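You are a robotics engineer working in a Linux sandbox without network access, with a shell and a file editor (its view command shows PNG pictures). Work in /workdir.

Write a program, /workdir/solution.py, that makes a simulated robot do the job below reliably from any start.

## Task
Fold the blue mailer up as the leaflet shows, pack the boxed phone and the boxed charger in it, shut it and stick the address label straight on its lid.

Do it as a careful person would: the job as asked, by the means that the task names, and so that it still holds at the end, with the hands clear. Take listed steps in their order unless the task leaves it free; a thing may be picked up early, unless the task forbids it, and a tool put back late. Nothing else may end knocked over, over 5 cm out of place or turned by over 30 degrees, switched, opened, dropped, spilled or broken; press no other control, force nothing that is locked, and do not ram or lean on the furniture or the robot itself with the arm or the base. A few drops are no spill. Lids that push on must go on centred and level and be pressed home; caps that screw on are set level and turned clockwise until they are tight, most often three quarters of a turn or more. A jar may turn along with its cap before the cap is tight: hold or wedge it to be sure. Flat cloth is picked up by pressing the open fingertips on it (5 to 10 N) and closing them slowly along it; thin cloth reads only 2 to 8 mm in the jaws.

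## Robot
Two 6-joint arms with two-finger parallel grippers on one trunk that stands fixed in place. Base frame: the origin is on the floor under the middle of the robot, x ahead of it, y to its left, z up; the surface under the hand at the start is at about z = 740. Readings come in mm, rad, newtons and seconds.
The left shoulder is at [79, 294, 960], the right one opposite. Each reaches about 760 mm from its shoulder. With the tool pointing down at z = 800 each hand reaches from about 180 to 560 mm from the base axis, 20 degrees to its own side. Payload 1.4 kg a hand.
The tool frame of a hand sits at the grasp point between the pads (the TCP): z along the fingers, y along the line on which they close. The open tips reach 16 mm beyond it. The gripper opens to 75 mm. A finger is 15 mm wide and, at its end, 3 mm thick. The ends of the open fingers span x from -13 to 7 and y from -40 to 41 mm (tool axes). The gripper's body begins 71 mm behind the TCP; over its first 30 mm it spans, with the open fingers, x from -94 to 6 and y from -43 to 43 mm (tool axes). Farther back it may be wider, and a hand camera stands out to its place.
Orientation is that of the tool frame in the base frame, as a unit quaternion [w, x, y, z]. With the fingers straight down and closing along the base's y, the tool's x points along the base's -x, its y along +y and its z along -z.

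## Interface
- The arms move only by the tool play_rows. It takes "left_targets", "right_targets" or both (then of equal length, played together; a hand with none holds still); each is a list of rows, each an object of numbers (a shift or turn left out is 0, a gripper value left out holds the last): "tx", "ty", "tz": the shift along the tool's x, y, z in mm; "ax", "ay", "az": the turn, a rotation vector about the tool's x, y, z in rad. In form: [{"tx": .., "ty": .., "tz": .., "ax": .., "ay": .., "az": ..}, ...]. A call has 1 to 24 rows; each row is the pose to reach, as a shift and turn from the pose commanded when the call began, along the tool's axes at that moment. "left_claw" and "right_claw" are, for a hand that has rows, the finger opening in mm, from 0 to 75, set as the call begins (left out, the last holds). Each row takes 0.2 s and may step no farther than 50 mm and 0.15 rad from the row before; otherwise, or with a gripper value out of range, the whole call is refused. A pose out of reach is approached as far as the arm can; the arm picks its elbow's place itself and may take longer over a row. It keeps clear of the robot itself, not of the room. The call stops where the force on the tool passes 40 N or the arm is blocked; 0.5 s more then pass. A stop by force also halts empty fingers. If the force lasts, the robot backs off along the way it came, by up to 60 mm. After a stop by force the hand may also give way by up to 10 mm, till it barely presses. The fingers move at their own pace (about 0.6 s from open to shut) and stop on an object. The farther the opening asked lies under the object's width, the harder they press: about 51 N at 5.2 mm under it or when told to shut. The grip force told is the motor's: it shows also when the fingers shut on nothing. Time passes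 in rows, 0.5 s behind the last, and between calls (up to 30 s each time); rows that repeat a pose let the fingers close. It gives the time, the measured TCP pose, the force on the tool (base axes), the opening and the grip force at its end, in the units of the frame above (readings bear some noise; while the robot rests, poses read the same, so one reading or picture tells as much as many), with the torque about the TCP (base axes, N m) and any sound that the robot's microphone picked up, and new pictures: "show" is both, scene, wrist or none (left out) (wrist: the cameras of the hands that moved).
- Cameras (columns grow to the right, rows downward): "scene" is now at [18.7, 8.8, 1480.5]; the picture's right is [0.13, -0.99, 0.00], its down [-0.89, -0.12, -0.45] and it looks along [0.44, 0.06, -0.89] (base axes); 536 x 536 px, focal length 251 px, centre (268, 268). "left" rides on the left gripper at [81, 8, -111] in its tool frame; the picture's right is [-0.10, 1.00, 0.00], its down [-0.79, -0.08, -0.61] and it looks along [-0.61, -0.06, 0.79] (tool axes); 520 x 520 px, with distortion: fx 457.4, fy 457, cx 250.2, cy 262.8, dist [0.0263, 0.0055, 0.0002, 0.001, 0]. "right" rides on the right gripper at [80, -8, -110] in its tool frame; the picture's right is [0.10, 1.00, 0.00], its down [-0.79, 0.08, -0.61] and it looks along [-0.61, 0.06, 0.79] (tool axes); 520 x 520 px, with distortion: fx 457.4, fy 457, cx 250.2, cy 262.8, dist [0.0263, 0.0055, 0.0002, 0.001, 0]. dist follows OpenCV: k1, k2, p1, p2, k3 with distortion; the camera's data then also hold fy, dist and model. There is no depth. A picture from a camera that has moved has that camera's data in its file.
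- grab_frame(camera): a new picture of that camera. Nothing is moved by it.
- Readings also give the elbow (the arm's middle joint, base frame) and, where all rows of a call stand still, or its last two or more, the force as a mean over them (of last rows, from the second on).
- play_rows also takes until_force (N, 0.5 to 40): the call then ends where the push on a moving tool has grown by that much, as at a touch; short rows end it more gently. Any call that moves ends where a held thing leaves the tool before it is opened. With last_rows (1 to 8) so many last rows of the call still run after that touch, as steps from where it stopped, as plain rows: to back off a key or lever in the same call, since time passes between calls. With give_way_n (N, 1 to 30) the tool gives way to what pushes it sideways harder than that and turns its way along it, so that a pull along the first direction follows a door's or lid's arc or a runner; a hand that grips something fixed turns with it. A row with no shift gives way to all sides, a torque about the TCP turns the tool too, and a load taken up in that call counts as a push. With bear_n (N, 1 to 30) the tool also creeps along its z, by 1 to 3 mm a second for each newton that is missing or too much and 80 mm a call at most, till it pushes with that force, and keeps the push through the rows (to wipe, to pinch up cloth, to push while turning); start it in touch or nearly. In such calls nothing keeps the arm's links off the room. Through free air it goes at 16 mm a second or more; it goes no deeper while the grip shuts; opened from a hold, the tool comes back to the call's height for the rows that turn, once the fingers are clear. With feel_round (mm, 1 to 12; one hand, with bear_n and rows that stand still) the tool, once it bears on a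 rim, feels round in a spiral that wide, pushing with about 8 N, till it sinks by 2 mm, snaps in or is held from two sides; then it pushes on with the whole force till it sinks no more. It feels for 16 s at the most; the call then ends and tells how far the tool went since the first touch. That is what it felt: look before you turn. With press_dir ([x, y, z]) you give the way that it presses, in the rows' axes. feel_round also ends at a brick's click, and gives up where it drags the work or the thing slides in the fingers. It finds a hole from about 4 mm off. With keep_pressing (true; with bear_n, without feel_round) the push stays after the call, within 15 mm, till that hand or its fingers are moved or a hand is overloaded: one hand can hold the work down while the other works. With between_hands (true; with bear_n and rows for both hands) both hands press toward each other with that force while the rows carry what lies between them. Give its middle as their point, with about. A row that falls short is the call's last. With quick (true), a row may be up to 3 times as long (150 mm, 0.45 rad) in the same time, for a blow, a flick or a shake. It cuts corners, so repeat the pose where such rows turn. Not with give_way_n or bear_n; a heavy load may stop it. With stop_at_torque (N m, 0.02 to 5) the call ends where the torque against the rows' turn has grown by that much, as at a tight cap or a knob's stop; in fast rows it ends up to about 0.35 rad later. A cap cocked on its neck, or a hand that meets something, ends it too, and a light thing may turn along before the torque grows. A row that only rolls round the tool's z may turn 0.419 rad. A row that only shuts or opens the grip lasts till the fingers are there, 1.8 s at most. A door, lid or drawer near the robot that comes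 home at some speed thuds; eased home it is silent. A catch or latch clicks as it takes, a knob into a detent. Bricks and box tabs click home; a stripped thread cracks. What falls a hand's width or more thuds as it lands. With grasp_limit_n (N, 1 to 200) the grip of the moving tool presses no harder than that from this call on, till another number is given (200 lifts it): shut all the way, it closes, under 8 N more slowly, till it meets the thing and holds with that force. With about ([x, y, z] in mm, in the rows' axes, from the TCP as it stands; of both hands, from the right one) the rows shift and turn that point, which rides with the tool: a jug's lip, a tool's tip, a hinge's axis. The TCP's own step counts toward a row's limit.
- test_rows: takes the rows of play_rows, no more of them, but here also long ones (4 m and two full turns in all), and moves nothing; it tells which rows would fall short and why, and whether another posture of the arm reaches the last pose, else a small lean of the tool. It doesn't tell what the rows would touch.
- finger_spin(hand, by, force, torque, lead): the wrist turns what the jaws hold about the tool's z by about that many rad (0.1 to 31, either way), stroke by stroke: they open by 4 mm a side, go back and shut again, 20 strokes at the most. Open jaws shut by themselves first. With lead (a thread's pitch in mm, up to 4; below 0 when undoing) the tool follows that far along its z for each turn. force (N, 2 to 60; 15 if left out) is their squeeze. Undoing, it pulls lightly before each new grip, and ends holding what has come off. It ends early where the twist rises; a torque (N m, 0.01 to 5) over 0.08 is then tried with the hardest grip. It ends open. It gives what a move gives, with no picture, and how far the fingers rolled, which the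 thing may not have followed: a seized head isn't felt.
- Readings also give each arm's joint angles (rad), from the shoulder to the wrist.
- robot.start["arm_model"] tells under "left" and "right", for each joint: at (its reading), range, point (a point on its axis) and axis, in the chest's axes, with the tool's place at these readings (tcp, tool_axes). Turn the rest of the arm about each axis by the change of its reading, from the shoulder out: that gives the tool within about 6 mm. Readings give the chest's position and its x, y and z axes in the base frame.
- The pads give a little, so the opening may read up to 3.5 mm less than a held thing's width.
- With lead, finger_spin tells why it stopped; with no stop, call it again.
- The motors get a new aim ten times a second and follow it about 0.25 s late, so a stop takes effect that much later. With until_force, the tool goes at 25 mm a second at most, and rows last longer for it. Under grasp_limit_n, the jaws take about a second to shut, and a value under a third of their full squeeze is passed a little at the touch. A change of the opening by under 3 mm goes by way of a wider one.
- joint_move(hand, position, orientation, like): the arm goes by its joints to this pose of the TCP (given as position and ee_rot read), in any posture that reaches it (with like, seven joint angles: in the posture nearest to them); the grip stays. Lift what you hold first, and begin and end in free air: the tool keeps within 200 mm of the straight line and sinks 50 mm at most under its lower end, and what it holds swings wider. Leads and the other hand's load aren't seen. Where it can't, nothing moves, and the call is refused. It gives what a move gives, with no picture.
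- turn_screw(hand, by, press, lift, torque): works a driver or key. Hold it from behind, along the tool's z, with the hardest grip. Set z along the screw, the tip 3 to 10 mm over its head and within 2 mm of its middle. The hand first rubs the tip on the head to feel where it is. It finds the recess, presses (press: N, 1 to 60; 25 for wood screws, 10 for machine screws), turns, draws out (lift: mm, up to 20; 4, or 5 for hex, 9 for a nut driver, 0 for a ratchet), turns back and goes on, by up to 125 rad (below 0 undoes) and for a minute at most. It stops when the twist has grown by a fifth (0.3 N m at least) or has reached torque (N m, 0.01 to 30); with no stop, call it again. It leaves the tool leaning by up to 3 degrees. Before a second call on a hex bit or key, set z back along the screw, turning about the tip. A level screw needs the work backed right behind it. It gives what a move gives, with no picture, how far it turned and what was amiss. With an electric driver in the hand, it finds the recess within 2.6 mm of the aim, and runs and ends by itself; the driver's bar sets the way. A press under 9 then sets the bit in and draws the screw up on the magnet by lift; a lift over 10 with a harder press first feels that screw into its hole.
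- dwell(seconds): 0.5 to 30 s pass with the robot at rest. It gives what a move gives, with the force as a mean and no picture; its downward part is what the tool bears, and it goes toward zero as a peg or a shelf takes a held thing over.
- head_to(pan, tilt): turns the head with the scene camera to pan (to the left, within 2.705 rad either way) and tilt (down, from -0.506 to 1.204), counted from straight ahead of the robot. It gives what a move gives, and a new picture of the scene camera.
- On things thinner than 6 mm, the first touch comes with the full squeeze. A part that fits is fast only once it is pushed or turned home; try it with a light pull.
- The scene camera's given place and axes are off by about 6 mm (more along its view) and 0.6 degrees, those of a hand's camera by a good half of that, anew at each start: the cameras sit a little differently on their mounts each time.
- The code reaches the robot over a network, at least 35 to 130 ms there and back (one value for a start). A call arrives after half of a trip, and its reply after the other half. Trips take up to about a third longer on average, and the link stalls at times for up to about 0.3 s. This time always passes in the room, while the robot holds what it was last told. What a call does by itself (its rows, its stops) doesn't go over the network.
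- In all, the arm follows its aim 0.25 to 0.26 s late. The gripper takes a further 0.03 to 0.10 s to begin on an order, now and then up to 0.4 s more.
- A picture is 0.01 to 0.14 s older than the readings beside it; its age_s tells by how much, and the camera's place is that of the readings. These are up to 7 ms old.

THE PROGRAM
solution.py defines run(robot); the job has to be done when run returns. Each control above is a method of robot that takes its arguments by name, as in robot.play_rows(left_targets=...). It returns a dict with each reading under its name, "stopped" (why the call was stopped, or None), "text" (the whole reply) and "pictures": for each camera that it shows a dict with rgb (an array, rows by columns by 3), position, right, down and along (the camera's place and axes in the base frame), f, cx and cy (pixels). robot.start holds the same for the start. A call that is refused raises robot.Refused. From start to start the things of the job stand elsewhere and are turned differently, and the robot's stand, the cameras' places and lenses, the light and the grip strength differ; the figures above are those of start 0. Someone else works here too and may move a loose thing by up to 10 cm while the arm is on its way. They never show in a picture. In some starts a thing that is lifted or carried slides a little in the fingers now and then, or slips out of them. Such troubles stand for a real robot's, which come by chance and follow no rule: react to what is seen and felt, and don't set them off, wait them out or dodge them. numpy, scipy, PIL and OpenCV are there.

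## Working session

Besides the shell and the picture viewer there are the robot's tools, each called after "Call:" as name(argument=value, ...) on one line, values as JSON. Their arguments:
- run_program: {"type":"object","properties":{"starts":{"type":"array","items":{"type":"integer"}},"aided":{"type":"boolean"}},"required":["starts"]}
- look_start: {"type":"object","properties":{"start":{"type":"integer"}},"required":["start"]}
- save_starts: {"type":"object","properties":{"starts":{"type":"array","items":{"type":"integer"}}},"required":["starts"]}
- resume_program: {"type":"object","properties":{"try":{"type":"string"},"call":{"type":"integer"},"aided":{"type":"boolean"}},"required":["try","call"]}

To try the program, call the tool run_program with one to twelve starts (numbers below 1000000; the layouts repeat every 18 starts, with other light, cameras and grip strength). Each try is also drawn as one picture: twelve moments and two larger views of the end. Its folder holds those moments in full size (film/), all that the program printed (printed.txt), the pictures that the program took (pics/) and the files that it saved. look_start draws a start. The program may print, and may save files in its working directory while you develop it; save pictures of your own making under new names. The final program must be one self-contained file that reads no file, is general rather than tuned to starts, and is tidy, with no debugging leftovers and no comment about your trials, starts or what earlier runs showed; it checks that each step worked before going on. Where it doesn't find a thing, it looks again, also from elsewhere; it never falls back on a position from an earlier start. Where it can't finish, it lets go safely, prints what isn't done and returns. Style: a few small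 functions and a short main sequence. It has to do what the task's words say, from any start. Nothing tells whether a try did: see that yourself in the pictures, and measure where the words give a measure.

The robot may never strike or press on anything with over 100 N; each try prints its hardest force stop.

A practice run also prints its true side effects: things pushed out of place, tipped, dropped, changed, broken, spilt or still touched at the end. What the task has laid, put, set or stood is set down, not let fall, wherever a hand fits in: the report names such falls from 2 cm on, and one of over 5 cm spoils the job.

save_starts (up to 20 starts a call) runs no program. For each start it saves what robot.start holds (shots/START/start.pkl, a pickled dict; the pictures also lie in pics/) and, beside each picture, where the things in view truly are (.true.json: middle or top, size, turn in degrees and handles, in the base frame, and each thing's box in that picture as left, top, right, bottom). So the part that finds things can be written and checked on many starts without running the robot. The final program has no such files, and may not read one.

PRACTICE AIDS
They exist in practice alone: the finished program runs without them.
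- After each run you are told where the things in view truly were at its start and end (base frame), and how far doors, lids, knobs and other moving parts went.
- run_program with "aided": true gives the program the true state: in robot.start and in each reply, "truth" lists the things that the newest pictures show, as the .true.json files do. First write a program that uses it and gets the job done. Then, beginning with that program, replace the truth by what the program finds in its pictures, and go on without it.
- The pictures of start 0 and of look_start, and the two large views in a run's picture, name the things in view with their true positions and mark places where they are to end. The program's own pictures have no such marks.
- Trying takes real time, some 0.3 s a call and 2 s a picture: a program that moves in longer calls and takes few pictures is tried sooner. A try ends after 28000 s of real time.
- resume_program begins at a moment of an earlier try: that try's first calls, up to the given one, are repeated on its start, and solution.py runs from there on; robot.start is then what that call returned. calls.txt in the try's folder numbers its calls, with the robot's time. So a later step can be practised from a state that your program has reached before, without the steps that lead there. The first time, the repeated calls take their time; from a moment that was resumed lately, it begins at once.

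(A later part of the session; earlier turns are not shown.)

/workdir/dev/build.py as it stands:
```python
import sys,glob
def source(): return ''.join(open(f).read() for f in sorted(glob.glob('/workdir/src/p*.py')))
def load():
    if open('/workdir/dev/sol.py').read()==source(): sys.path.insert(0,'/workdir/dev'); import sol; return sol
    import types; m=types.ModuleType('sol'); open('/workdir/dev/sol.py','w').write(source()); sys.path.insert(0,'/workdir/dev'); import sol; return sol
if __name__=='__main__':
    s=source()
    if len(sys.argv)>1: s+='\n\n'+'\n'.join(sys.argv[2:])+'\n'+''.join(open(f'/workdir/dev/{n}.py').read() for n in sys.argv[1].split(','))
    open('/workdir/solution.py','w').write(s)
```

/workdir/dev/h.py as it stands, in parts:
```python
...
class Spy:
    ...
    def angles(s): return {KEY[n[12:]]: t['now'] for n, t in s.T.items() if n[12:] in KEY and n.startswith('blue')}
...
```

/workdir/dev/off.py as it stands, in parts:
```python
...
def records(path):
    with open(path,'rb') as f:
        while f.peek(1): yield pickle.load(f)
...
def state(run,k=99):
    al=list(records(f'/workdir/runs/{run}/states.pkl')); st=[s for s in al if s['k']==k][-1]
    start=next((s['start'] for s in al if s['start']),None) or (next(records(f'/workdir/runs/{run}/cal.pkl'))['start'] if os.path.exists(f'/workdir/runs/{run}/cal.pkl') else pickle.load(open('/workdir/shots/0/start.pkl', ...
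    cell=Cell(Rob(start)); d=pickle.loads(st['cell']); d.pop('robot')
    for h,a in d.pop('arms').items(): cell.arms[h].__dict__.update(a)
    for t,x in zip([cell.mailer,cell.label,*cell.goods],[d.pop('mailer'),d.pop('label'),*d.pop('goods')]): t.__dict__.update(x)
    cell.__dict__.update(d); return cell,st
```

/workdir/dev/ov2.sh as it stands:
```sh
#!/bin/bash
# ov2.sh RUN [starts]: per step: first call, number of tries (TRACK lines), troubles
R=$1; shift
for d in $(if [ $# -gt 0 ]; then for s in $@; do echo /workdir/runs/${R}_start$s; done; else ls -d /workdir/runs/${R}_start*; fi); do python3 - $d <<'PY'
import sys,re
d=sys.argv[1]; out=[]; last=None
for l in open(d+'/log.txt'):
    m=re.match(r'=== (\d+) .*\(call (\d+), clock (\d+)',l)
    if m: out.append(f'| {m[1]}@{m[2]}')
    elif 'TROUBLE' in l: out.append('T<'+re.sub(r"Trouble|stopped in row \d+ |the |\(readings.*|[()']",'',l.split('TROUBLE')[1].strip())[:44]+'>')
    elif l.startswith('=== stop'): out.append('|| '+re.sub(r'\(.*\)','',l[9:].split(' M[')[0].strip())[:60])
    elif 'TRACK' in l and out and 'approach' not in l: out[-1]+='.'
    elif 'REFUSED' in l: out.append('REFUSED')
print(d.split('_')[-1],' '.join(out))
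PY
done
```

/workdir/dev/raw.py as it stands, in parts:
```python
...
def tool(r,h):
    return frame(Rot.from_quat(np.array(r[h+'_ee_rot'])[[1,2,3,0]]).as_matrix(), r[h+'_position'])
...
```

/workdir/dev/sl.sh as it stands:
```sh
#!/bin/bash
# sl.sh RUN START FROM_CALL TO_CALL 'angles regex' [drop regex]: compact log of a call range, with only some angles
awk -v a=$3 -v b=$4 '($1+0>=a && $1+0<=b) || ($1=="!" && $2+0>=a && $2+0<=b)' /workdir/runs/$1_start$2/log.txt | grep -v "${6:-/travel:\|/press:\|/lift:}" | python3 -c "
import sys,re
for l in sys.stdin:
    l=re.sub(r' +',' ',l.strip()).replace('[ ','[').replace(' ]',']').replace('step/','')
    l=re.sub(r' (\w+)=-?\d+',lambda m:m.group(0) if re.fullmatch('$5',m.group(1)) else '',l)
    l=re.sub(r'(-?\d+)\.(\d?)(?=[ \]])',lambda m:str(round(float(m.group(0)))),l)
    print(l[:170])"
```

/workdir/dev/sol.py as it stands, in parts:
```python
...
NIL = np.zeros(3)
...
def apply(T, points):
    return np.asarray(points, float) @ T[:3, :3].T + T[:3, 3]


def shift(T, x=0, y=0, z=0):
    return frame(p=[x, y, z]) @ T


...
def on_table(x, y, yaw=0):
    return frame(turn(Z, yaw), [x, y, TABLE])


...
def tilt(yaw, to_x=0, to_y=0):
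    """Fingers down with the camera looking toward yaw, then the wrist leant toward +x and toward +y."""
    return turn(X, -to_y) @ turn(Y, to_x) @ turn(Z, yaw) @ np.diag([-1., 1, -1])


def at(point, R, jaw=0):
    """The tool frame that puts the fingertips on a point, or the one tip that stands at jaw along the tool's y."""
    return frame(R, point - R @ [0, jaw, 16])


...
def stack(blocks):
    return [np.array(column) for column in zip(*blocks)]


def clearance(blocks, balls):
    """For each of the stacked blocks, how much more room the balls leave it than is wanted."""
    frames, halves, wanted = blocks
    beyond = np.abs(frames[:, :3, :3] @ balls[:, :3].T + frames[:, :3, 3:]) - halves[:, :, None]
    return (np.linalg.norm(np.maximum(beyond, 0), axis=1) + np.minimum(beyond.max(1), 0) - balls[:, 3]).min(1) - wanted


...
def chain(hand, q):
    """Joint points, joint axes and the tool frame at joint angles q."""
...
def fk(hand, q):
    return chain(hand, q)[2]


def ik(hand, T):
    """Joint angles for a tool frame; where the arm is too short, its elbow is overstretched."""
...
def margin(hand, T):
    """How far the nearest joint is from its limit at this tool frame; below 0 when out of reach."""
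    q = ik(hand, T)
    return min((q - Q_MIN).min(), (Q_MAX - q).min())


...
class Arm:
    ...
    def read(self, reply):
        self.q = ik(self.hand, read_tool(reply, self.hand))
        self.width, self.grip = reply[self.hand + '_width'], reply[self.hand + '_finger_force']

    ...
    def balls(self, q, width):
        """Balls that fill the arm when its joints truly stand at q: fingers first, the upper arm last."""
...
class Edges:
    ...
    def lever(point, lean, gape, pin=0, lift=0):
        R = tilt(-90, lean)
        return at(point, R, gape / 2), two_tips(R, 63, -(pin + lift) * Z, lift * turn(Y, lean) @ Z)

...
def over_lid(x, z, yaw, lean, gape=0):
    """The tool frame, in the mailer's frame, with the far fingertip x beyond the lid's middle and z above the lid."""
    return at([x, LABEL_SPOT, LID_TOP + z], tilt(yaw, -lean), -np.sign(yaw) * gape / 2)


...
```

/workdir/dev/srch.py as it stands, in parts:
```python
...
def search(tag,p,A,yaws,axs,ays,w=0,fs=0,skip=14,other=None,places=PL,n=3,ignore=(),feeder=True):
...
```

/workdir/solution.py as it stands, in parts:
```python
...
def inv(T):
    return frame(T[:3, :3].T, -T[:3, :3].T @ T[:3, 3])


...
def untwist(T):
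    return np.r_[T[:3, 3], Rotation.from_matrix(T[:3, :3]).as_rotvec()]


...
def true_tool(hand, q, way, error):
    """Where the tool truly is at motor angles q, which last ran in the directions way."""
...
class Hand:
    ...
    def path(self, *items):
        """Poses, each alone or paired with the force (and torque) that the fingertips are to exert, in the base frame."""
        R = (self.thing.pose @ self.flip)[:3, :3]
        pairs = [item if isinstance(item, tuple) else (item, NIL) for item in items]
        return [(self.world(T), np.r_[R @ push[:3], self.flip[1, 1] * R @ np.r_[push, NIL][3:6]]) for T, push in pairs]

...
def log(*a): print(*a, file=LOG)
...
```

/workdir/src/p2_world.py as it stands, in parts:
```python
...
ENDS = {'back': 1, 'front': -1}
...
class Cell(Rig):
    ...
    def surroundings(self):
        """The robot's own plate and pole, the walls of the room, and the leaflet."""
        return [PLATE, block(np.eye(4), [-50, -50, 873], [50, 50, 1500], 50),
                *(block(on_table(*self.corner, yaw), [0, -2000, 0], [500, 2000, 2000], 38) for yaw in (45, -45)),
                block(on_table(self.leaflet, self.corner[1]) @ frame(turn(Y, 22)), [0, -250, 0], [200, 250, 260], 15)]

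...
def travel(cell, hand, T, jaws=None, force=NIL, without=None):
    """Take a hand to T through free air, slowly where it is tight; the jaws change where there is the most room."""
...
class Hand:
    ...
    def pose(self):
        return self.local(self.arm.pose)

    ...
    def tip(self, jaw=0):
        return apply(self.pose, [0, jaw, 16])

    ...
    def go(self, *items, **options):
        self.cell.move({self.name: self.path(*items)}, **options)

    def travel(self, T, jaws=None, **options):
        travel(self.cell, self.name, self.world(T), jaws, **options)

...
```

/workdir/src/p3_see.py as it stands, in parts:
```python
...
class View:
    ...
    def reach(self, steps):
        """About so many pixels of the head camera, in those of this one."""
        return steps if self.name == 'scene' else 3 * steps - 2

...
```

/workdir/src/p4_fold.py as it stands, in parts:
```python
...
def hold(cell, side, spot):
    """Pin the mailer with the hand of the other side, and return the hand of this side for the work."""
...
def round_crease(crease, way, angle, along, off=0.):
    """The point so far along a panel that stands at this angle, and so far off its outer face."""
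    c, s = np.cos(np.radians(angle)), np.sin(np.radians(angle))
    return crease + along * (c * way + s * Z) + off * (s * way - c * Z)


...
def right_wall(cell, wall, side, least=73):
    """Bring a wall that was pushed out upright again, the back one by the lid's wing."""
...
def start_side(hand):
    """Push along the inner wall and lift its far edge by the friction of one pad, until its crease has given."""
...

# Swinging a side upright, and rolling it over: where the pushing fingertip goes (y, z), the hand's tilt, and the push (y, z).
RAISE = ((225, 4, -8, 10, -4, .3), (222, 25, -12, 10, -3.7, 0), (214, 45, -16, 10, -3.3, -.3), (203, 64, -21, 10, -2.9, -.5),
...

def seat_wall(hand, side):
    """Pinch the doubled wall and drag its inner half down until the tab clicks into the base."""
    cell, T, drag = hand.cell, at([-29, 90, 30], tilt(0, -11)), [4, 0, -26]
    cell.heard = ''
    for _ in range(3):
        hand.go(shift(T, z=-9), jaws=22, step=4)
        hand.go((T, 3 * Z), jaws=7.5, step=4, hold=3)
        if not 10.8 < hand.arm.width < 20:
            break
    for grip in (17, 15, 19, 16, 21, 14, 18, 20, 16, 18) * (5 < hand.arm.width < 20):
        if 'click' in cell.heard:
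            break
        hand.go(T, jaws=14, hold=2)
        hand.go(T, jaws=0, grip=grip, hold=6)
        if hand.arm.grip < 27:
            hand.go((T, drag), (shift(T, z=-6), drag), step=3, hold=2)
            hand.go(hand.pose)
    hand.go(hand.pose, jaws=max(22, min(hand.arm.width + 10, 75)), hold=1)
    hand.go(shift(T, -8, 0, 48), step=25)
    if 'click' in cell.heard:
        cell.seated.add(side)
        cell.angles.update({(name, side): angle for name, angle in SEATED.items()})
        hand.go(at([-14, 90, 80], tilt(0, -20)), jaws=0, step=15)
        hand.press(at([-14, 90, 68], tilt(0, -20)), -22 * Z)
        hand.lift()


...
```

```bash
cd /workdir; grep -n "def raise_side" -B8 -A12 runs/090_start2/solution.py | grep -v '"""' | cut -d- -f2- | cut -c1-150 | head -30; cd dev; cat > /tmp/a.py <<'E'
import sys; sys.path.insert(0,'/workdir/dev')
from off import *
import re
for d in sorted(glob.glob('/workdir/runs/09[02]_start*')):
    run=d.split('/')[-1]
    try: c,st=state(run,0)
    except Exception as e: continue
    a=c.arms['left']; R=[r for r in records(d+'/servo.pkl') if 'pry_front' in r[2] and r[1]=='left']
    L={int(l.split()[0]):l for l in open(d+'/log.txt') if 'pry_front' in l and l.split()[0].isdigit()}
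    out=[]
    for i,r in enumerate(R):
        if 'press' in r[2] and i+2<len(R) and 'press' not in R[i+1][2]:
            n,hand,call,gq,q,aq,way,w,kw,f=r
            T,G=(true_tool(hand,x,way,a.error) for x in (q,gq)); dl=np.degrees(untwist(T@inv(G))[4])
            l=L[R[i+1][0]]; ex=float(re.search(r'e\[ *(-?[\d.]+)',l)[1]); g=re.search(r' g(\d+)',l)[1]
            F=re.search(r' F=(\d+)',L[R[i+3][0]]); out.append(f'lean {dl:.1f} ex {ex:.0f} g{g} F{F[1] if F else 0}')
    print(run[:3],run[9:],' | '.join(out[:4]))
E
python3 /tmp/a.py
```

```text
        if (hand.pose - hand.goal)[1, 3] > -13:
            hand.go(edge(32, 5, 1.2), edge(44, 4, 1.2), edge(56, 3, 1.2), step=8)
            hand.go(edge(44, 1, .5), edge(32, 1, .5), edge(22, 1, .3), edge(12), shift(edge(12)[0], y=16), step=12)
            return
        hand.go(edge(20), step=15)
    raise Trouble('the side does not come off the table')


1270:def raise_side(hand):
    path = []
    for angle in np.linspace(7, 92, 10):
        under, to_x, inward, up = lookup(angle, ((7, 13, -8, 4, .8), (45, 13, -25, 2.5, 1.2), (65, 15, -25, 1, 1.2), (92, 26, -25, 0, 1.2)))
        path.append(chain_end(angle, under, -16, to_x, 10, inward, up))
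    hand.travel(shift(path[0][0], 0, 14, 20), 0)
    hand.go(shift(path[0][0], y=10), step=12, settle=1)
    hand.go((path[0][0], path[0][1] * [1, 1, 0]), step=3)
    hand.go(*path[:5], step=10)
    hand.go(*path[5:], step=12)


090 0 lean 1.3 ex -6 g5 F0 | lean 0.6 ex -6 g8 F38 | lean 0.8 ex -6 g10 F53 | lean 1.3 ex -5 g1 F51
090 10 lean 0.9 ex -7 g11 F38 | lean 1.5 ex -6 g14 F56 | lean 0.7 ex -6 g16 F60
090 11 lean 0.5 ex -6 g6 F9 | lean 0.5 ex -6 g10 F51 | lean 0.9 ex -7 g7 F54
090 12 lean 1.2 ex -5 g10 F38 | lean 1.2 ex -6 g10 F55 | lean 0.9 ex -4 g10 F57
090 13 lean 0.6 ex -6 g9 F38 | lean 1.0 ex -5 g11 F56 | lean 1.2 ex -5 g9 F60
090 15 lean 1.0 ex 0 g10 F0
090 16 lean 0.8 ex -6 g6 F0 | lean 0.9 ex -5 g9 F10 | lean 1.2 ex -5 g9 F55
090 17 lean 1.0 ex -4 g10 F38 | lean 1.1 ex -4 g14 F56 | lean 0.2 ex -3 g8 F60
090 2 lean 0.8 ex -6 g9 F38 | lean 1.3 ex -6 g0 F45 | lean 1.3 ex -5 g8 F57
090 4 lean 0.3 ex -3 g15 F41 | lean 0.4 ex -4 g7 F60
090 7 lean 0.9 ex -5 g8 F38 | lean 0.8 ex -5 g13 F57 | lean 0.7 ex -4 g8 F55
090 9 lean 1.4 ex -5 g8 F3 | lean 1.1 ex -5 g10 F43 | lean 0.7 ex -4 g8 F52
092 18 lean 1.2 ex -6 g9 F2 | lean 0.9 ex -6 g0 F3 | lean 1.1 ex -5 g10 F43 | lean 1.1 ex -6 g13 F59
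092 19 lean 0.6 ex -4 g15 F40 | lean 0.3 ex -4 g15 F11 | lean -0.3 ex -2 g9 F57 | lean -0.0 ex -2 g7 F62
092 20 lean 1.4 ex -7 g9 F39 | lean 1.2 ex -6 g8 F55 | lean 1.7 ex -7 g10 F59
092 23 lean 0.8 ex -5 g9 F39 | lean 0.6 ex -4 g19 F57 | lean 0.6 ex -4 g8 F61
092 24 lean 0.5 ex -7 g6 F0 | lean 0.4 ex -7 g3 F0 | lean 0.7 ex -7 g5 F0 | lean 0.5 ex -6 g2 F0
092 25 lean 0.7 ex -5 g10 F38 | lean 0.3 ex -5 g8 F11 | lean 0.6 ex -5 g13 F52 | lean 0.3 ex -4 g6 F57
092 27 lean 1.2 ex -6 g6 F0 | lean 1.2 ex -4 g6 F41 | lean 0.9 ex -6 g8 F56 | lean 1.4 ex -3 g10 F53
092 28 lean 0.9 ex -8 g4 F0 | lean 1.1 ex -6 g8 F0 | lean 1.6 ex -6 g11 F41 | lean 1.0 ex -5 g10 F59
092 31 lean 0.7 ex -5 g10 F38 | lean 1.2 ex -5 g11 F55 | lean 0.7 ex -4 g10 F57
092 33 lean 0.4 ex 6 g0 F0 | lean 0.3 ex 6 g0 F0 | lean 0.2 ex 6 g0 F0 | lean 0.6 ex 6 g0 F0
092 34 lean 1.8 ex -7 g12 F11 | lean 0.1 ex -3 g12 F49 | lean 1.7 ex -6 g8 F62
092 35 lean 1.0 ex -6 g6 F0 | lean 1.4 ex -5 g9 F41 | lean 0.9 ex -4 g1 F45 | lean 1.3 ex -5 g8 F42
```

```bash
cd /workdir; bash dev/sl.sh 092 27 338 375 'B|rbe' 'zzz' | cut -c1-130 | head -36; grep -h "leant" runs/092_start*/log.txt | cut -c1-90 | sort | uniq -c | sort -rn | head -5; grep -c leant runs/092_start*/log.txt | grep -v ":0"; grep -A7 "^def chain_end" runs/090_start2/solution.py
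```

```text
339 stand_by/travel:474 r [13 -194 231] e[0 -1 -3] w75 g0 r6 | M[380 -19 1] rbe=-8 B=61
341 TRACK ['s', 'r'] err [2 2 0] F:82/82 ri:4/0 rt:5/-0 rfe:80/82 ro:-6/0 (1.7s)
343 travel/travel:474 r [162 -122 121] e[-1 2 -1] w0 g46 r17 | M[380 -19 1] rbe=-8 B=61
344 fold_ear/right_wall:1232 r [54 -122 120] e[0 0 -2] w0 g46 r11 | M[380 -19 1] rbe=-8 B=89
345 fold_ear/right_wall:1233 r [72 -162 136] e[0 0 -1] w0 g46 r2 | M[380 -19 1] rbe=-8 B=82
347 travel/travel:474 r [82 -150 -18] e[2 0 -52] w0 g46 r2 | M[380 -19 1] rbe=-8 B=82
349 fold_ear:1216 r [88 -113 2] e[8 2 -18] w0 g46 r9 | M[380 -19 1] rbe=-4 B=82
350 fold_ear:1217 r [85 -126 20] e[15 -3 0] w0 g46 r13 | M[380 -19 1] rbe=34 B=82
! 351 ['stopped in row 3 (right hand): the arm was blocked; the commanded pose is now the measured one']
351 fold_ear/follow:547 r [63 -125 38] e[0 0 0] w0 g46 r12 | M[379 -19 0] rbe=13 B=81
352 recover/let_go:1697 l [-13 38 4] e[-2 3 -2] w0 g46 r12 | M[378 -19 0] rbe=13 B=81
354 let_go/back_off:1690 r [55 -162 67] e[-4 0 -8] w10 g0 r3 | M[380 -17 1] rbe=10 B=64
355 release/lift:542 l [-15 42 88] e[-3 2 -1] w0 g46 r3 | M[380 -17 1] rbe=10 B=64
356 stand_by/travel:473 l [-14 41 90] e[-2 2 0] w0 g46 r5 | M[380 -17 1] rbe=10 B=64
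357 stand_by/travel:474 l [18 192 234] e[-1 0 1] w75 g0 r3 | M[380 -17 1] rbe=10 B=64
358 stand_by/travel:473 r [5 -172 158] e[-2 2 -7] w10 g0 r9 | M[380 -17 1] rbe=10 B=64
359 stand_by/travel:474 r [14 -193 226] e[1 0 -8] w75 g0 r11 | M[381 -17 1] rbe=10 B=64
362 TRACK ['s', 'l', 'r'] err [1 1 0] rbe:10/10 ri:6/0 rt:6/0 ro:-5/0 B:64/64 (2.7s)
363 travel/travel:474 l [-14 39 85] e[-4 1 -4] w0 g40 r4 | M[380 -17 1] rbe=10 B=64
365 TRACK ['s', 'l'] err [1 0 0] ri:4/0 rt:5/0 rfe:78/82 ro:-4/0 (0.6s)
367 hold/press:533 l [-11 38 8] e[-1 0 -2] w0 g41 r4 | M[380 -17 1] rbe=10 B=64
368 hold/press:534 l [-13 42 4] e[-3 4 0] w0 g40 r19 | M[380 -17 1] rbe=10 B=64
370 travel/travel:474 r [149 -122 108] e[-4 2 -14] w0 g37 r8 | M[380 -17 2] rbe=10 B=64
371 fold_ear/right_wall:1232 r [53 -123 114] e[-1 -1 -8] w0 g37 r10 | M[380 -17 2] rbe=10 B=88
372 fold_ear/right_wall:1233 r [70 -163 127] e[-2 -1 -10] w0 g37 r3 | M[380 -17 2] rbe=10 B=82
374 travel/travel:474 r [79 -150 -25] e[-1 -1 -60] w0 g37 r4 | M[381 -17 2] rbe=10 B=82
      1    ! 443 ['the right forearm leant on something, up to 27 N', 'stopped in row 6 (right han
      1    ! 441 ['the right forearm leant on something, up to 14 N', 'stopped in row 4 (right han
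      1    ! 439 ['the right forearm leant on something, up to 11 N', 'stopped in row 5 (right han
      1    ! 437 ['the right forearm leant on something, up to 14 N', 'stopped in row 4 (right han
      1    ! 436 ['the right forearm leant on something, up to 7 N']
runs/092_start27/log.txt:21
def chain_end(angle, under, x, to_x, to_y, inward, up):
    """A fingertip against the far edge of a side wall's three panels, when these stand at this angle."""
    return (at(round_crease([x, 93.2, 1.5], Y, angle, 129.5) + [0, 3.5, -under], tilt(0, to_x, to_y)),
            round_crease(NIL, Y, angle, -inward, -up))


def start_side(hand):
    """Lift the side's far edge off the table by the friction of one pad, until its creases have given."""
```

```bash
cd /workdir/dev; cat > /tmp/a.py <<'E'
import sys; sys.path.insert(0,'/workdir/dev')
from off import *
np.set_printoptions(precision=2,suppress=True,linewidth=200)
c,st=state('092_start27',7); a=c.arms['right']; S_=stack(c.surroundings()); print(c.corner,a.error[:6])
for r in records('/workdir/runs/092_start27/servo.pkl'):
    n,hand,call,gq,q,aq,way,w,kw,f=r
    if n in (345,347,349,350,351):
        T=true_tool(hand,q,way,a.error); b=a.balls(ik(hand,T),0)
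        print(n,'goal',gq,'q-g',q-gq,'aim-g',aq-gq,f,apply(fk(hand,q),16*Z),apply(T,16*Z),clearance(S_,b)[3].round(),chain(hand,q)[0][2:5].round().ravel())
E
python3 /tmp/a.py; sed -n 346,348p ../runs/092_start27/calls.txt | cut -c1-300; grep -n "^ *! 34[5-9]" ../runs/092_start27/log.txt
```

```text
(np.float64(944.0060430110315), np.float64(40.14442940773404)) [ 0.   -0.    0.   -0.1   0.01 -0.06]
345 goal [0.13 0.55 1.51 0.88 1.25 0.26] q-g [ 0.   -0.    0.   -0.    0.01  0.  ] aim-g [-0.01 -0.02 -0.01  0.01 -0.   -0.01] [-0.4, 0.4, -2.0] [ 456.35 -180.86  872.56] [ 456.48 -177.56  876.41] 43.0 [ 217. -279. 1185.  459. -248. 1120.  473. -246. 1048.]
347 goal [0.13 1.48 0.29 1.73 1.23 0.44] q-g [-0.    0.02  0.15 -0.21  0.    0.  ] aim-g [-0.01  0.02  0.13 -0.21  0.   -0.01] [1.3, 1.5, -0.3] [ 468.93 -169.15  731.76] [ 466.75 -165.9   722.48] -18.0 [ 341. -265.  979.  589. -233.  947.  567. -236.  877.]
349 goal [0.16 1.51 0.32 1.64 1.08 0.43] q-g [ 0.   -0.01  0.06 -0.12 -0.    0.01] aim-g [ 0.01 -0.02  0.1  -0.13 -0.01  0.01] [8.2, 0.8, -3.2] [ 474.81 -130.06  751.19] [ 471.97 -128.47  741.84] -7.0 [ 340. -255.  978.  588. -215.  959.  569. -219.  887.]
350 goal [0.14 1.37 0.6  1.5  1.09 0.42] q-g [-0.01 -0.01 -0.   -0.06  0.   -0.  ] aim-g [-0.01 -0.02  0.01 -0.01  0.   -0.01] [13.1, 1.5, -2.8] [ 472.35 -144.67  769.2 ] [ 468.9  -141.4   760.36] -13.0 [ 336. -263. 1016.  583. -231.  978.  564. -233.  907.]
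351 goal [0.09 1.08 1.13 1.12 0.93 0.38] q-g [0. 0. 0. 0. 0. 0.] aim-g [0. 0. 0. 0. 0. 0.] [-11.3, 0.2, 2.4] [ 451.99 -143.63  785.68] [ 447.5  -141.27  778.41] -9.0 [ 312. -278. 1084.  543. -258.  985.  529. -259.  912.]
346 699.0 s play_rows
347 700.4 s play_rows
348 701.9 s play_rows
```

```bash
cd /workdir; cat > /tmp/e.py <<'E'
import sys; sys.path.insert(0,'/workdir/dev'); from sub import sub
sub(1,'''def margin(hand, T):
    """How far the nearest joint is from its limit at this tool frame; below 0 when out of reach."""
    q = ik(hand, T)
''','''def margin(hand, T, zeros=0):
    """How far the nearest joint is from its limit at this tool frame; below 0 when out of reach."""
    q = ik(hand, T) - zeros
''')
sub(1,"[0], 0, 15))","[0], 0, 20))")
sub(2,"max(8 - 100 * margin(hand, T), 0) + np.maximum([0, -10, -8, -8, -10] - room, 0).sum() / 4","max(8 - 100 * margin(hand, T, arm.error[:6]), 0) + np.maximum(-9 - room, 0).sum() / 4")
sub(2,"reach = 100 * min(margin(self.hand, T) for T in poses) - 4","reach = 100 * min(margin(self.hand, T, self.arm.error[:6]) for T in poses) - 4")
sub(5,"margin('left', pose @ over_lid(*spot, yaw, angle)) - 4","margin('left', pose @ over_lid(*spot, yaw, angle), space.arm.error[:6]) - 4")
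sub(6,'''    x = max(cell.front + 95, min(cell.leaflet - (274 if cell.angles['back'] < 25 else 230), np.clip(wall + 75, 366, 377)))
    feeder = apply(cell.feeder, [[-21, -60, 0], [103, -60, 0]])[:, 1].min()
    return on_table(x, min(np.clip(max(x - wall, min(cell.mailer.pose[1, 3], 40)), 25, 65), feeder - (150 if 1 in cell.seated else 290)))
''','''    left = min(65, apply(cell.feeder, [[-21, -60, 0], [103, -60, 0]])[:, 1].min() - (150 if 1 in cell.seated else 290))
    x = max(cell.front + 95, min(cell.leaflet - (279 if cell.angles['back'] < 25 else 230), np.clip(wall + left + 10, 357, 377)))
    return on_table(x, min(left, max(x - wall, np.clip(cell.mailer.pose[1, 3], 25, 40))))
''')
sub(6,"np.clip(cell.place[0, 3] - 320, 5, 15)","np.clip(cell.place[0, 3] - 315, 6, 14)")
sub(4,"R = tilt(-90, lean)\n        return at(point, R, gape / 2), two_tips","R = tilt(np.interp(cell.mailer.pose[0, 3], (315, 338), (-76, -90)), lean)\n        return at(point, R, gape / 2), two_tips")
sub(4,'''    hand.go(lever(edge + 64 * X, -3.5, 64, 21, -4), jaws=58 * np.cos(.8 * start), grip=25, hold=9)
''','''    for jaws in (58, 56.7, 55.4):
        if jaws == 58 or hand.arm.grip < 8:
            hand.go(lever(edge + 64 * X, -3.5, 64, 21, -4), jaws=jaws * np.cos(.8 * start), grip=25, hold=9)
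''')
sub(4,'''(188, 80, -25, 10, -2.5, -.5), (168, 86, -25, 12, -1.5, 0), (144, 81, -25, 15, -1.5, 0), (122, 79, -25, 15, -2, 0),
         (104, 82, -25, 15, -2, 0), (95, 85, -25, 15, -2, -.5))''','''(188, 79, -25, 10, -2.5, -.8), (172, 91, -25, 10, -2, -.6), (154, 101, -25, 10, -1.5, -.4), (134, 105, -25, 10, -1.4, 0),
         (114, 101, -25, 12, -1.5, 0), (102, 93, -25, 15, -2, 0), (95, 85, -25, 15, -2, -.5))''')
sub(4,"    hand.go(*path[1:4], step=4)\n    hand.go(*path[4:], step=6)","    for row in path[1:]:\n        hand.go(row, step=4)")
sub(4,"* (5 < hand.arm.width < 20)","* (8 < hand.arm.width < 20)")
E
python3 /tmp/e.py
python3 dev/build.py h "TRUTH=0" "TRIES=2" "UNTIL=11" "RESUME=('092_start31',345)"
```

```text
(no output)
```

Call:
resume_program(try="092_start31", call=345, aided=true)

```text
start 31: the program ran to its end; ended at 926 s after 100 calls; force stops 0; side effects: none; picture: runs/093_start31/film.png
truly, at the start (base frame, mm): blue mailer middle [410.0, 77.0, 741.0], turned -100.0 degrees; boxed phone middle [329.0, -210.0, 749.0], turned 108.0 degrees; blue mailer inside top [414.0, 76.0, 743.0], turned -100.0 degrees; boxed charger middle [478.0, -219.0, 750.0], turned -45.0 degrees; address label middle [366.0, 457.0, 815.0], turned -85.0 degrees; blue mailer right wall top middle [382.0, -81.0, 741.0], turned to -0.0 degrees (shut 90.0, open 0.0); blue mailer right front ear middle [310.0, -20.0, 741.0], turned to -0.0 degrees (shut 90.0, open 0.0); blue mailer right inner wall middle [376.0, -114.0, 741.0], turned to -0.0 degrees (shut 90.0, open 0.0); blue mailer right outer wall middle [388.0, -46.0, 741.0], turned to -0.0 degrees (shut 90.0, open 0.0); blue mailer right back ear middle [471.0, -48.0, 741.0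], turned to 0.0 degrees (shut 90.0, open 0.0); blue mailer front wall middle [328.0, 91.0, 741.0], turned to 0.0 degrees (shut 90.0, open 0.0); blue mailer left front ear middle [349.0, 202.0, 741.0], turned to -0.0 degrees (shut 90.0, open 0.0); blue mailer back wall middle [492.0, 62.0, 741.0], turned to -0.0 degrees (shut 90.0, open 0.0); blue mailer left outer wall middle [431.0, 200.0, 741.0], turned to -0.0 degrees (shut 90.0, open 0.0); blue mailer right lid wing middle [554.0, -55.0, 741.0], turned to 0.0 degrees (shut 90.0, open 0.0); blue mailer left wall top middle [437.0, 234.0, 741.0], turned to -0.0 degrees (shut 90.0, open 0.0)
truly, at the end (base frame, mm): blue mailer middle [365.0, 37.0, 741.0], turned -91.0 degrees; boxed phone middle [330.0, -301.0, 749.0], turned 108.0 degrees; blue mailer inside top [369.0, 36.0, 743.0], turned -91.0 degrees; boxed charger middle [479.0, -254.0, 750.0], turned -45.0 degrees; address label middle [366.0, 457.0, 815.0], turned -85.0 degrees; blue mailer right lid wing middle [427.0, -70.0, 854.0], turned to 7.9 degrees (shut 90.0, open 0.0); blue mailer left lid wing middle [434.0, 140.0, 853.0], turned to 3.2 degrees (shut 90.0, open 0.0); blue mailer left inner wall middle [368.0, 150.0, 818.0], turned to 74.7 degrees (shut 90.0, open 0.0); blue mailer left wall top middle [369.0, 171.0, 794.0], turned to 10.0 degrees (shut 90.0, open 0.0); blue mailer tuck flap middle [444.0, 35.0, 930.0], turned to -1.3 degrees (shut 90.0, open 0.0); blue mailer right back ear middle [397.0, -57.0, 774.0], turned to 83.3 degrees (shut 90.0, open 0.0); blue mailer left outer wall middle [368.0, 150.0, 766.0], turned to 51.5 degrees (shut 90.0, open 0.0); blue mailer left back ear middle [401.0, 128.0, 774.0], turned to 83.2 degrees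 (shut 90.0, open 0.0); blue mailer lid middle [433.0, 35.0, 853.0], turned to 0.3 degrees (shut 90.0, open 0.0); blue mailer left front ear middle [334.0, 130.0, 774.0], turned to 82.4 degrees (shut 90.0, open 0.0); blue mailer right front ear middle [330.0, -55.0, 774.0], turned to 83.1 degrees (shut 90.0, open 0.0)
truly, parts that move: blue mailer right wall top turns from 90 (shut) to 0 (open) degrees: -0 at the start, -0.5 to 0.2 on the way, -0.2 at the end; blue mailer right front ear turns from 90 (shut) to 0 (open) degrees: -0 at the start, -21.6 to 161.9 on the way, 83.1 at the end; blue mailer right inner wall turns from 90 (shut) to 0 (open) degrees: -0 at the start, -0 to 0.5 on the way, 0.2 at the end; blue mailer right outer wall turns from 90 (shut) to 0 (open) degrees: -0 at the start, -0.8 to 1.5 on the way, 0.7 at the end; blue mailer right back ear turns from 90 (shut) to 0 (open) degrees: 0 at the start, -26.4 to 161.7 on the way, 83.3 at the end; blue mailer front wall turns from 90 (shut) to 0 (open) degrees: 0 at the start, 0 to 147.3 on the way, 82.1 at the end; blue mailer left front ear turns from 90 (shut) to 0 (open) degrees: -0 at the start, -21.6 to 161.3 on the way, 82.4 at the end; blue mailer back wall turns from 90 (shut) to 0 (open) degrees: -0 at the start, -0.3 to 147.7 on the way, 81.8 at the end
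fold the left wall FAILED Trouble('it does not work') 445 M[366 37 -1.0] rfe=83 rbe=83 F=82 lfe=82 B=82 lo=52 rw=8 lt=10 li=75 lbe=83 lw=3
```

```bash
cd /workdir; bash dev/ov2.sh 093; bash dev/sl.sh 093 31 355 900 'lo|lt|li|ro|rt|ri|F|B' '/travel:\|/press:\|/lift:\|right_wall\|start_side' | sed -E 's/M\[[^]]*\]//; s/fold_side\///; s/:1[0-9]+//' | cut -c1-105 | head -64
```

```text
start31 | 9@345.. T<it does not work> || fold the left wall FAILED Trouble
370 raise_side l [-17 235 4] e[-1 0 0] w0 g42 r5 |  F=83 B=83 li=19
371 raise_side l [-16 224 6] e[0 -2 2] w0 g42 r6 |  F=83 B=83 li=20
372 raise_side l [-16 181 81] e[0 -7 2] w0 g42 r5 |  F=83 B=83 lo=18 lt=12 li=42
373 raise_side l [-14 87 90] e[2 -8 5] w0 g42 r5 |  F=82 B=82 lo=77 lt=13 li=54
374 roll_side l [-13 93 90] e[3 -12 8] w20 g0 r2 |  F=81 B=82 lo=83 lt=10 li=46
375 roll_side l [-13 97 88] e[3 -12 8] w40 g0 r5 |  F=81 B=82 lo=89 lt=7 li=40
376 roll_side l [-15 93 78] e[1 -9 2] w40 g0 r5 |  F=81 B=82 lo=90 lt=12 li=50
377 roll_side l [-15 91 69] e[1 -5 0] w40 g0 r5 |  F=81 B=82 lo=90 lt=14 li=75
378 roll_side l [-18 96 58] e[-2 1 -5] w40 g0 r5 |  F=81 B=82 lo=82 lt=11 li=111
379 roll_side l [-20 90 52] e[-4 -4 -7] w40 g2 r6 |  F=82 B=82 lo=84 lt=10 li=115
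380 roll_side l [-20 82 41] e[-4 -9 -1] w40 g1 r4 |  F=82 B=82 lo=87 lt=9 li=123
381 roll_side l [-19 84 28] e[-3 -4 -2] w40 g0 r5 |  F=82 B=82 lo=90 lt=10 li=137
! 382 ['stopped in row 5 (left hand): the held thing left the tool; the commanded pose is now the measure
383 fold_side l [-19 82 26] e[1 -2 0] w25 g5 r4 |  F=83 B=83 lo=90 lt=26 li=131
! 384 ['stopped in row 3 (left hand): the held thing left the tool; the commanded pose is now the measure
385 seat_wall l [-20 84 24] e[9 -6 3] w23 g4 r2 |  F=83 B=83 lo=90 lt=31 li=130
386 seat_wall l [-22 89 27] e[7 -1 -3] w9 g13 r9 |  t1 F=83 B=83 lo=90 lt=57 li=122
387 seat_wall l [-22 88 29] e[7 -2 -1] w14 g2 r5 |  F=83 B=83 lo=90 lt=49 li=122
388 seat_wall l [-23 90 29] e[6 0 -1] w8 g30 r0 |  F=83 B=83 lo=90 lt=58 li=122
389 seat_wall l [-22 88 33] e[7 -2 3] w14 g2 r6 |  F=83 B=83 lo=90 lt=48 li=123
390 seat_wall l [-22 89 33] e[7 -1 3] w8 g20 r1 |  F=83 B=83 lo=90 lt=58 li=122
391 seat_wall l [-22 92 26] e[6 2 2] w9 g22 r29 |  F=83 B=83 lo=90 lt=61 li=119
392 seat_wall l [-21 90 29] e[2 -2 3] w9 g20 r4 |  F=83 B=83 lo=90 lt=61 li=119
393 seat_wall l [-23 88 32] e[6 -2 2] w14 g1 r3 |  F=83 B=83 lo=90 lt=52 li=120
394 seat_wall l [-24 90 32] e[6 0 2] w8 g28 r3 |  F=83 B=83 lo=90 lt=58 li=121
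395 seat_wall l [-24 88 33] e[4 -2 3] w15 g1 r2 |  F=83 B=83 lo=90 lt=50 li=121
396 seat_wall l [-24 90 33] e[5 0 3] w8 g21 r2 |  F=83 B=83 lo=90 lt=58 li=121
397 seat_wall l [-25 93 26] e[4 3 2] w9 g22 r29 |  F=83 B=83 lo=90 lt=60 li=119
398 seat_wall l [-24 90 31] e[1 -3 5] w9 g22 r4 |  F=83 B=83 lo=90 lt=61 li=119
399 seat_wall l [-25 88 32] e[4 -2 2] w14 g1 r3 |  F=83 B=83 lo=90 lt=54 li=118
400 seat_wall l [-25 90 32] e[4 0 2] w8 g35 r2 |  F=83 B=83 lo=90 lt=58 li=122
401 seat_wall l [-25 88 32] e[4 -2 2] w14 g1 r1 |  F=83 B=83 lo=90 lt=52 li=118
402 seat_wall l [-25 90 32] e[4 0 2] w8 g30 r2 |  F=83 B=83 lo=90 lt=58 li=121
403 seat_wall l [-25 88 33] e[4 -2 3] w15 g1 r1 |  F=83 B=83 lo=90 lt=53 li=118
404 seat_wall l [-25 90 33] e[4 0 3] w9 g27 r1 |  F=83 B=83 lo=90 lt=58 li=121
405 seat_wall l [-25 89 34] e[4 -1 4] w14 g0 r2 |  F=83 B=83 lo=90 lt=54 li=118
406 seat_wall l [-25 90 34] e[4 0 4] w8 g25 r1 |  F=83 B=83 lo=90 lt=58 li=121
407 seat_wall l [-28 93 27] e[1 3 3] w8 g25 r31 |  F=83 B=83 lo=90 lt=60 li=119
408 seat_wall l [-25 90 34] e[3 -3 6] w8 g25 r2 |  F=83 B=83 lo=90 lt=61 li=119
409 seat_wall l [-26 88 34] e[4 -2 4] w15 g1 r1 |  F=83 B=83 lo=90 lt=52 li=118
410 seat_wall l [-26 90 34] e[4 0 4] w8 g27 r2 |  F=83 B=83 lo=90 lt=58 li=122
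411 seat_wall l [-26 88 34] e[3 -2 4] w14 g2 r3 |  F=83 B=83 lo=90 lt=51 li=120
412 seat_wall l [-27 90 34] e[2 0 4] w9 g23 r1 |  F=83 B=83 lo=90 lt=58 li=121
413 seat_wall l [-29 94 26] e[0 4 2] w9 g24 r31 |  F=83 B=83 lo=90 lt=60 li=119
414 seat_wall l [-26 90 33] e[3 -4 6] w9 g24 r6 |  F=83 B=83 lo=90 lt=61 li=119
415 seat_wall l [-26 86 35] e[0 -4 3] w22 g1 r4 |  F=83 B=83 lo=89 lt=48 li=112
416 seat_wall l [-39 92 78] e[-2 2 0] w22 g0 r5 |  F=83 B=83 lo=52 lt=34 li=76
421 TRACK ['s', 'l'] err [-1 -1 0] F:83/83 B:83/83 lo:52/52 lt:44/34 li:59/76 lbe:77/83 Tk:3/-1 (6.8s)
432 fold_side l [-21 76 27] e[-5 -2 -3] w60 g0 r5 |  F=82 B=82 lo=78 lt=27 li=91
433 fold_side l [-19 76 26] e[1 -8 0] w55 g52 r4 |  F=82 B=82 lo=84 lt=-3 li=120
434 seat_wall l [-21 76 25] e[8 -14 4] w54 g46 r6 |  F=82 B=82 lo=84 lt=-4 li=123
435 seat_wall l [-21 77 30] e[8 -13 0] w54 g45 r10 |  t1 F=82 B=82 lo=82 lt=-4 li=124
436 seat_wall l [-23 78 31] e[-2 1 1] w64 g0 r3 |  F=82 B=82 lo=76 lt=9 li=76
437 seat_wall l [-39 88 79] e[-2 -2 1] w64 g0 r3 |  F=82 B=82 lo=52 lt=10 li=75
441 TRACK ['s', 'l'] err [0 0 -1] F:83/82 lfe:79/82 B:80/82 lo:56/52 lt:24/10 li:49/75 lbe:76/83 Tk:2/-1 
442 run/let_go r [-7 -40 2] e[0 0 0] w0 g41 r13 |  F=82 B=82 lo=52 lt=10 li=75
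```

```bash
cd /workdir; cat > /tmp/e.py <<'E'
import sys,re; sys.path.insert(0,'/workdir/dev'); from sub import sub
s=open('/workdir/src/p4_fold.py').read()
a=s.index("# Swinging a side upright, and rolling"); b=s.index("def seat_wall")
new='''# Paths of the pushing fingertip at a side: its place (y, z), the hand's tilt, and the push (y, z).
RAISE = ((225, 4, -8, 10, -4, .3), (222, 25, -12, 10, -3.7, 0), (214, 45, -16, 10, -3.3, -.3), (203, 64, -21, 12, -2.9, -.5),
         (189, 79, -25, 15, -2.3, -.6), (174, 91, -25, 19, -1.6, -.4), (157, 100, -25, 23, -1.1, 0), (142, 98, -25, 26, -1, 0),
         (133, 86, -25, 26, -1, -.5), (123, 77, -25, 25, -1.3, -.5), (110, 76, -25, 22, -1.6, 0), (95, 77, -25, 18, -2, 0))
TAKE_AGAIN = ((102, 110, -25, 30, 0, 0), (102, 78, -25, 30, 0, 0), (45, 77, -25, 30, -2, 0))
ROLL_DOWN = ((70, 52, -25, 12, 0, -4), (68, 42, -25, 8, 0, -3), (68, 32, -25, 5, .5, -2))


def side_path(rows, gape):
    return [(at([-16, y, z], tilt(0, to_x, to_y), -gape / 2), [0, *push]) for y, z, to_x, to_y, *push in rows]


def raise_side(hand):
    """Reach under the far edge of a started side and swing it upright."""
    path = side_path(RAISE, 0)
    hand.travel(shift(path[0][0], 0, 14, 20), 0)
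    hand.go(shift(path[0][0], y=10), step=12, settle=1)
    hand.go(path[0], step=3)
    hand.go(*path[1:5], step=10)
    hand.go(*path[5:8], step=10)
    hand.go(*path[8:], step=8)
    for gape in (13, 26, 40):
        hand.go(*side_path(RAISE[-1:], gape), jaws=gape, step=12, hold=1)


def bend_top(hand):
    """Roll the inner wall over with the inner finger, which bears so close to the top crease that this one gives."""
    crease, force, last = np.array([-16, 95.5, 64.6]), 3, 180
    for _ in range(14):
        _, y, z = hand.tip(-20) - crease
        angle = max(105, np.degrees(np.arctan2(z, y)) % 360)
        if angle > 200:
            break
        force, last = min(force + 2 * (angle < last + 6), 14), angle
        hand.go((at(round_crease(crease, Y, angle + 7, 16), tilt(0, -25, 18), -20), round_crease(NIL, Y, angle, -force / 6, -force)), step=4)


def fold_side(cell, side):
    """Raise the outer wall and fold the inner wall over the ears; a side that has sprung back is taken between both fingers."""
    for wall in ENDS:
        right_wall(cell, wall, side, 73 if cell.seated else 90)
    hand, (outer, top, inner) = hold(cell, side, 'base'), (cell.angles[name, side] for name in ('outer', 'top', 'inner'))
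    if outer > 30 and top + inner > 60:
        path = side_path(TAKE_AGAIN, 60)
        hand.travel(path[0][0], 60)
        hand.go(*path[1:], step=8)
        hand.go(*side_path([(61, 67, -25, 30, -1.5, 0)], 40), jaws=40, step=8, hold=1)
    else:
        if outer + (top + inner) / 2 < 6:
            start_side(hand)
        raise_side(hand)
        bend_top(hand)
    hand.go(*side_path(ROLL_DOWN, 40), step=6)
    hand.go(at([-20, 84, 26], tilt(0, -20)), jaws=24, step=4, hold=1)
    seat_wall(hand, side)


'''
open('/workdir/src/p4_fold.py','w').write(s[:a]+new+s[b:])
E
python3 /tmp/e.py; cat > dev/sd.sh <<'E'
#!/bin/bash
# sd.sh RUN START FROM TO: side folding log
bash /workdir/dev/sl.sh $1 $2 $3 $4 'lo|lt|li|ro|rt|ri' '/travel:\|/press:\|/lift:\|right_wall\|start_side' | sed -E 's/M\[[^]]*\]//; s/fold_side\///; s/:1[0-9]+//; s/\| +//; s/ e\[[^]]*\]//; s/stopped in row.*left the tool.*/LEFT/; s/[lr][oti]=//g' | cut -c1-90
E
python3 dev/build.py h "TRUTH=0" "TRIES=2" "UNTIL=11" "RESUME=('092_start31',345)"
```

```text
(no output)
```

Call:
resume_program(try="092_start31", call=345, aided=true)

```text
start 31: the program ran to its end; ended at 920 s after 120 calls; force stops 0; side effects: pc mailer is still touched; picture: runs/094_start31/film.png
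truly, at the start (base frame, mm): blue mailer middle [410.0, 77.0, 741.0], turned -100.0 degrees; boxed phone middle [329.0, -210.0, 749.0], turned 108.0 degrees; blue mailer inside top [414.0, 76.0, 743.0], turned -100.0 degrees; boxed charger middle [478.0, -219.0, 750.0], turned -45.0 degrees; address label middle [366.0, 457.0, 815.0], turned -85.0 degrees; blue mailer right wall top middle [382.0, -81.0, 741.0], turned to -0.0 degrees (shut 90.0, open 0.0); blue mailer right front ear middle [310.0, -20.0, 741.0], turned to -0.0 degrees (shut 90.0, open 0.0); blue mailer right inner wall middle [376.0, -114.0, 741.0], turned to -0.0 degrees (shut 90.0, open 0.0); blue mailer right outer wall middle [388.0, -46.0, 741.0], turned to -0.0 degrees (shut 90.0, open 0.0); blue mailer right back ear middle [471.0, -48.0, 741.0], turned to 0.0 degrees (shut 90.0, open 0.0); blue mailer front wall middle [328.0, 91.0, 741.0], turned to 0.0 degrees (shut 90.0, open 0.0); blue mailer left front ear middle [349.0, 202.0, 741.0], turned to -0.0 degrees (shut 90.0, open 0.0); blue mailer back wall middle [492.0, 62.0, 741.0], turned to -0.0 degrees (shut 90.0, open 0.0); blue mailer left outer wall middle [431.0, 200.0, 741.0], turned to -0.0 degrees (shut 90.0, open 0.0); blue mailer right lid wing middle [554.0, -55.0, 741.0], turned to 0.0 degrees (shut 90.0, open 0.0); blue mailer left wall top middle [437.0, 234.0, 741.0], turned to -0.0 degrees (shut 90.0, open 0.0)
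truly, at the end (base frame, mm): blue mailer middle [364.0, 36.0, 741.0], turned -90.0 degrees; boxed phone middle [330.0, -301.0, 749.0], turned 108.0 degrees; blue mailer inside top [368.0, 36.0, 743.0], turned -90.0 degrees; boxed charger middle [479.0, -254.0, 750.0], turned -45.0 degrees; blue mailer left inner wall middle [364.0, 122.0, 775.0], turned to 100.4 degrees (shut 90.0, open 0.0); blue mailer left outer wall middle [364.0, 129.0, 773.0], turned to 89.6 degrees (shut 90.0, open 0.0); blue mailer left front ear middle [331.0, 126.0, 774.0], turned to 89.4 degrees (shut 90.0, open 0.0); blue mailer front wall middle [308.0, 35.0, 772.0], turned to 82.3 degrees (shut 90.0, open 0.0); blue mailer left back ear middle [397.0, 126.0, 774.0], turned to 89.4 degrees (shut 90.0, open 0.0); blue mailer left wall top middle [364.0, 126.0, 805.0], turned to 78.8 degrees (shut 90.0, open 0.0); blue mailer back wall middle [420.0, 36.0, 773.0], turned to 82.3 degrees (shut 90.0, open 0.0); blue mailer lid middle [431.0, 36.0, 853.0], turned to -0.2 degrees (shut 90.0, open 0.0); blue mailer right inner wall middle [365.0, -51.0, 775.0], turned to 97.6 degrees (shut 90.0, open 0.0); blue mailer right front ear middle [332.0, -55.0, 774.0], turned to 89.4 degrees (shut 90.0, open 0.0); blue mailer right outer wall middle [365.0, -58.0, 773.0], turned to 89.5 degrees (shut 90.0, open 0.0); blue mailer left lid wing middle [430.0, 141.0, 853.0], turned to 1.4 degrees (shut 90.0, open 0.0)
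truly, parts that move: blue mailer right wall top turns from 90 (shut) to 0 (open) degrees: -0 at the start, -0.3 to 85.9 on the way, 81.6 at the end; blue mailer right front ear turns from 90 (shut) to 0 (open) degrees: -0 at the start, -0 to 106.5 on the way, 89.4 at the end; blue mailer right inner wall turns from 90 (shut) to 0 (open) degrees: -0 at the start, -0 to 111.7 on the way, 97.6 at the end; blue mailer right outer wall turns from 90 (shut) to 0 (open) degrees: -0 at the start, -0 to 92.4 on the way, 89.5 at the end; blue mailer right back ear turns from 90 (shut) to 0 (open) degrees: 0 at the start, 0 to 106.6 on the way, 89.4 at the end; blue mailer front wall turns from 90 (shut) to 0 (open) degrees: 0 at the start, 0 to 92.7 on the way, 82.3 at the end; blue mailer left front ear turns from 90 (shut) to 0 (open) degrees: -0 at the start, -0 to 106.1 on the way, 89.4 at the end; blue mailer back wall turns from 90 (shut) to 0 (open) degrees: -0 at the start, -0 to 89.6 on the way, 82.3 at the end
pack the phone 465 M[364 36 0.4] rt=82 rfe=89 ri=98 ro=90 rbe=89 F=82 lfe=89 B=82 lo=90 rw=8 lt=79 li=100 lbe=89
```

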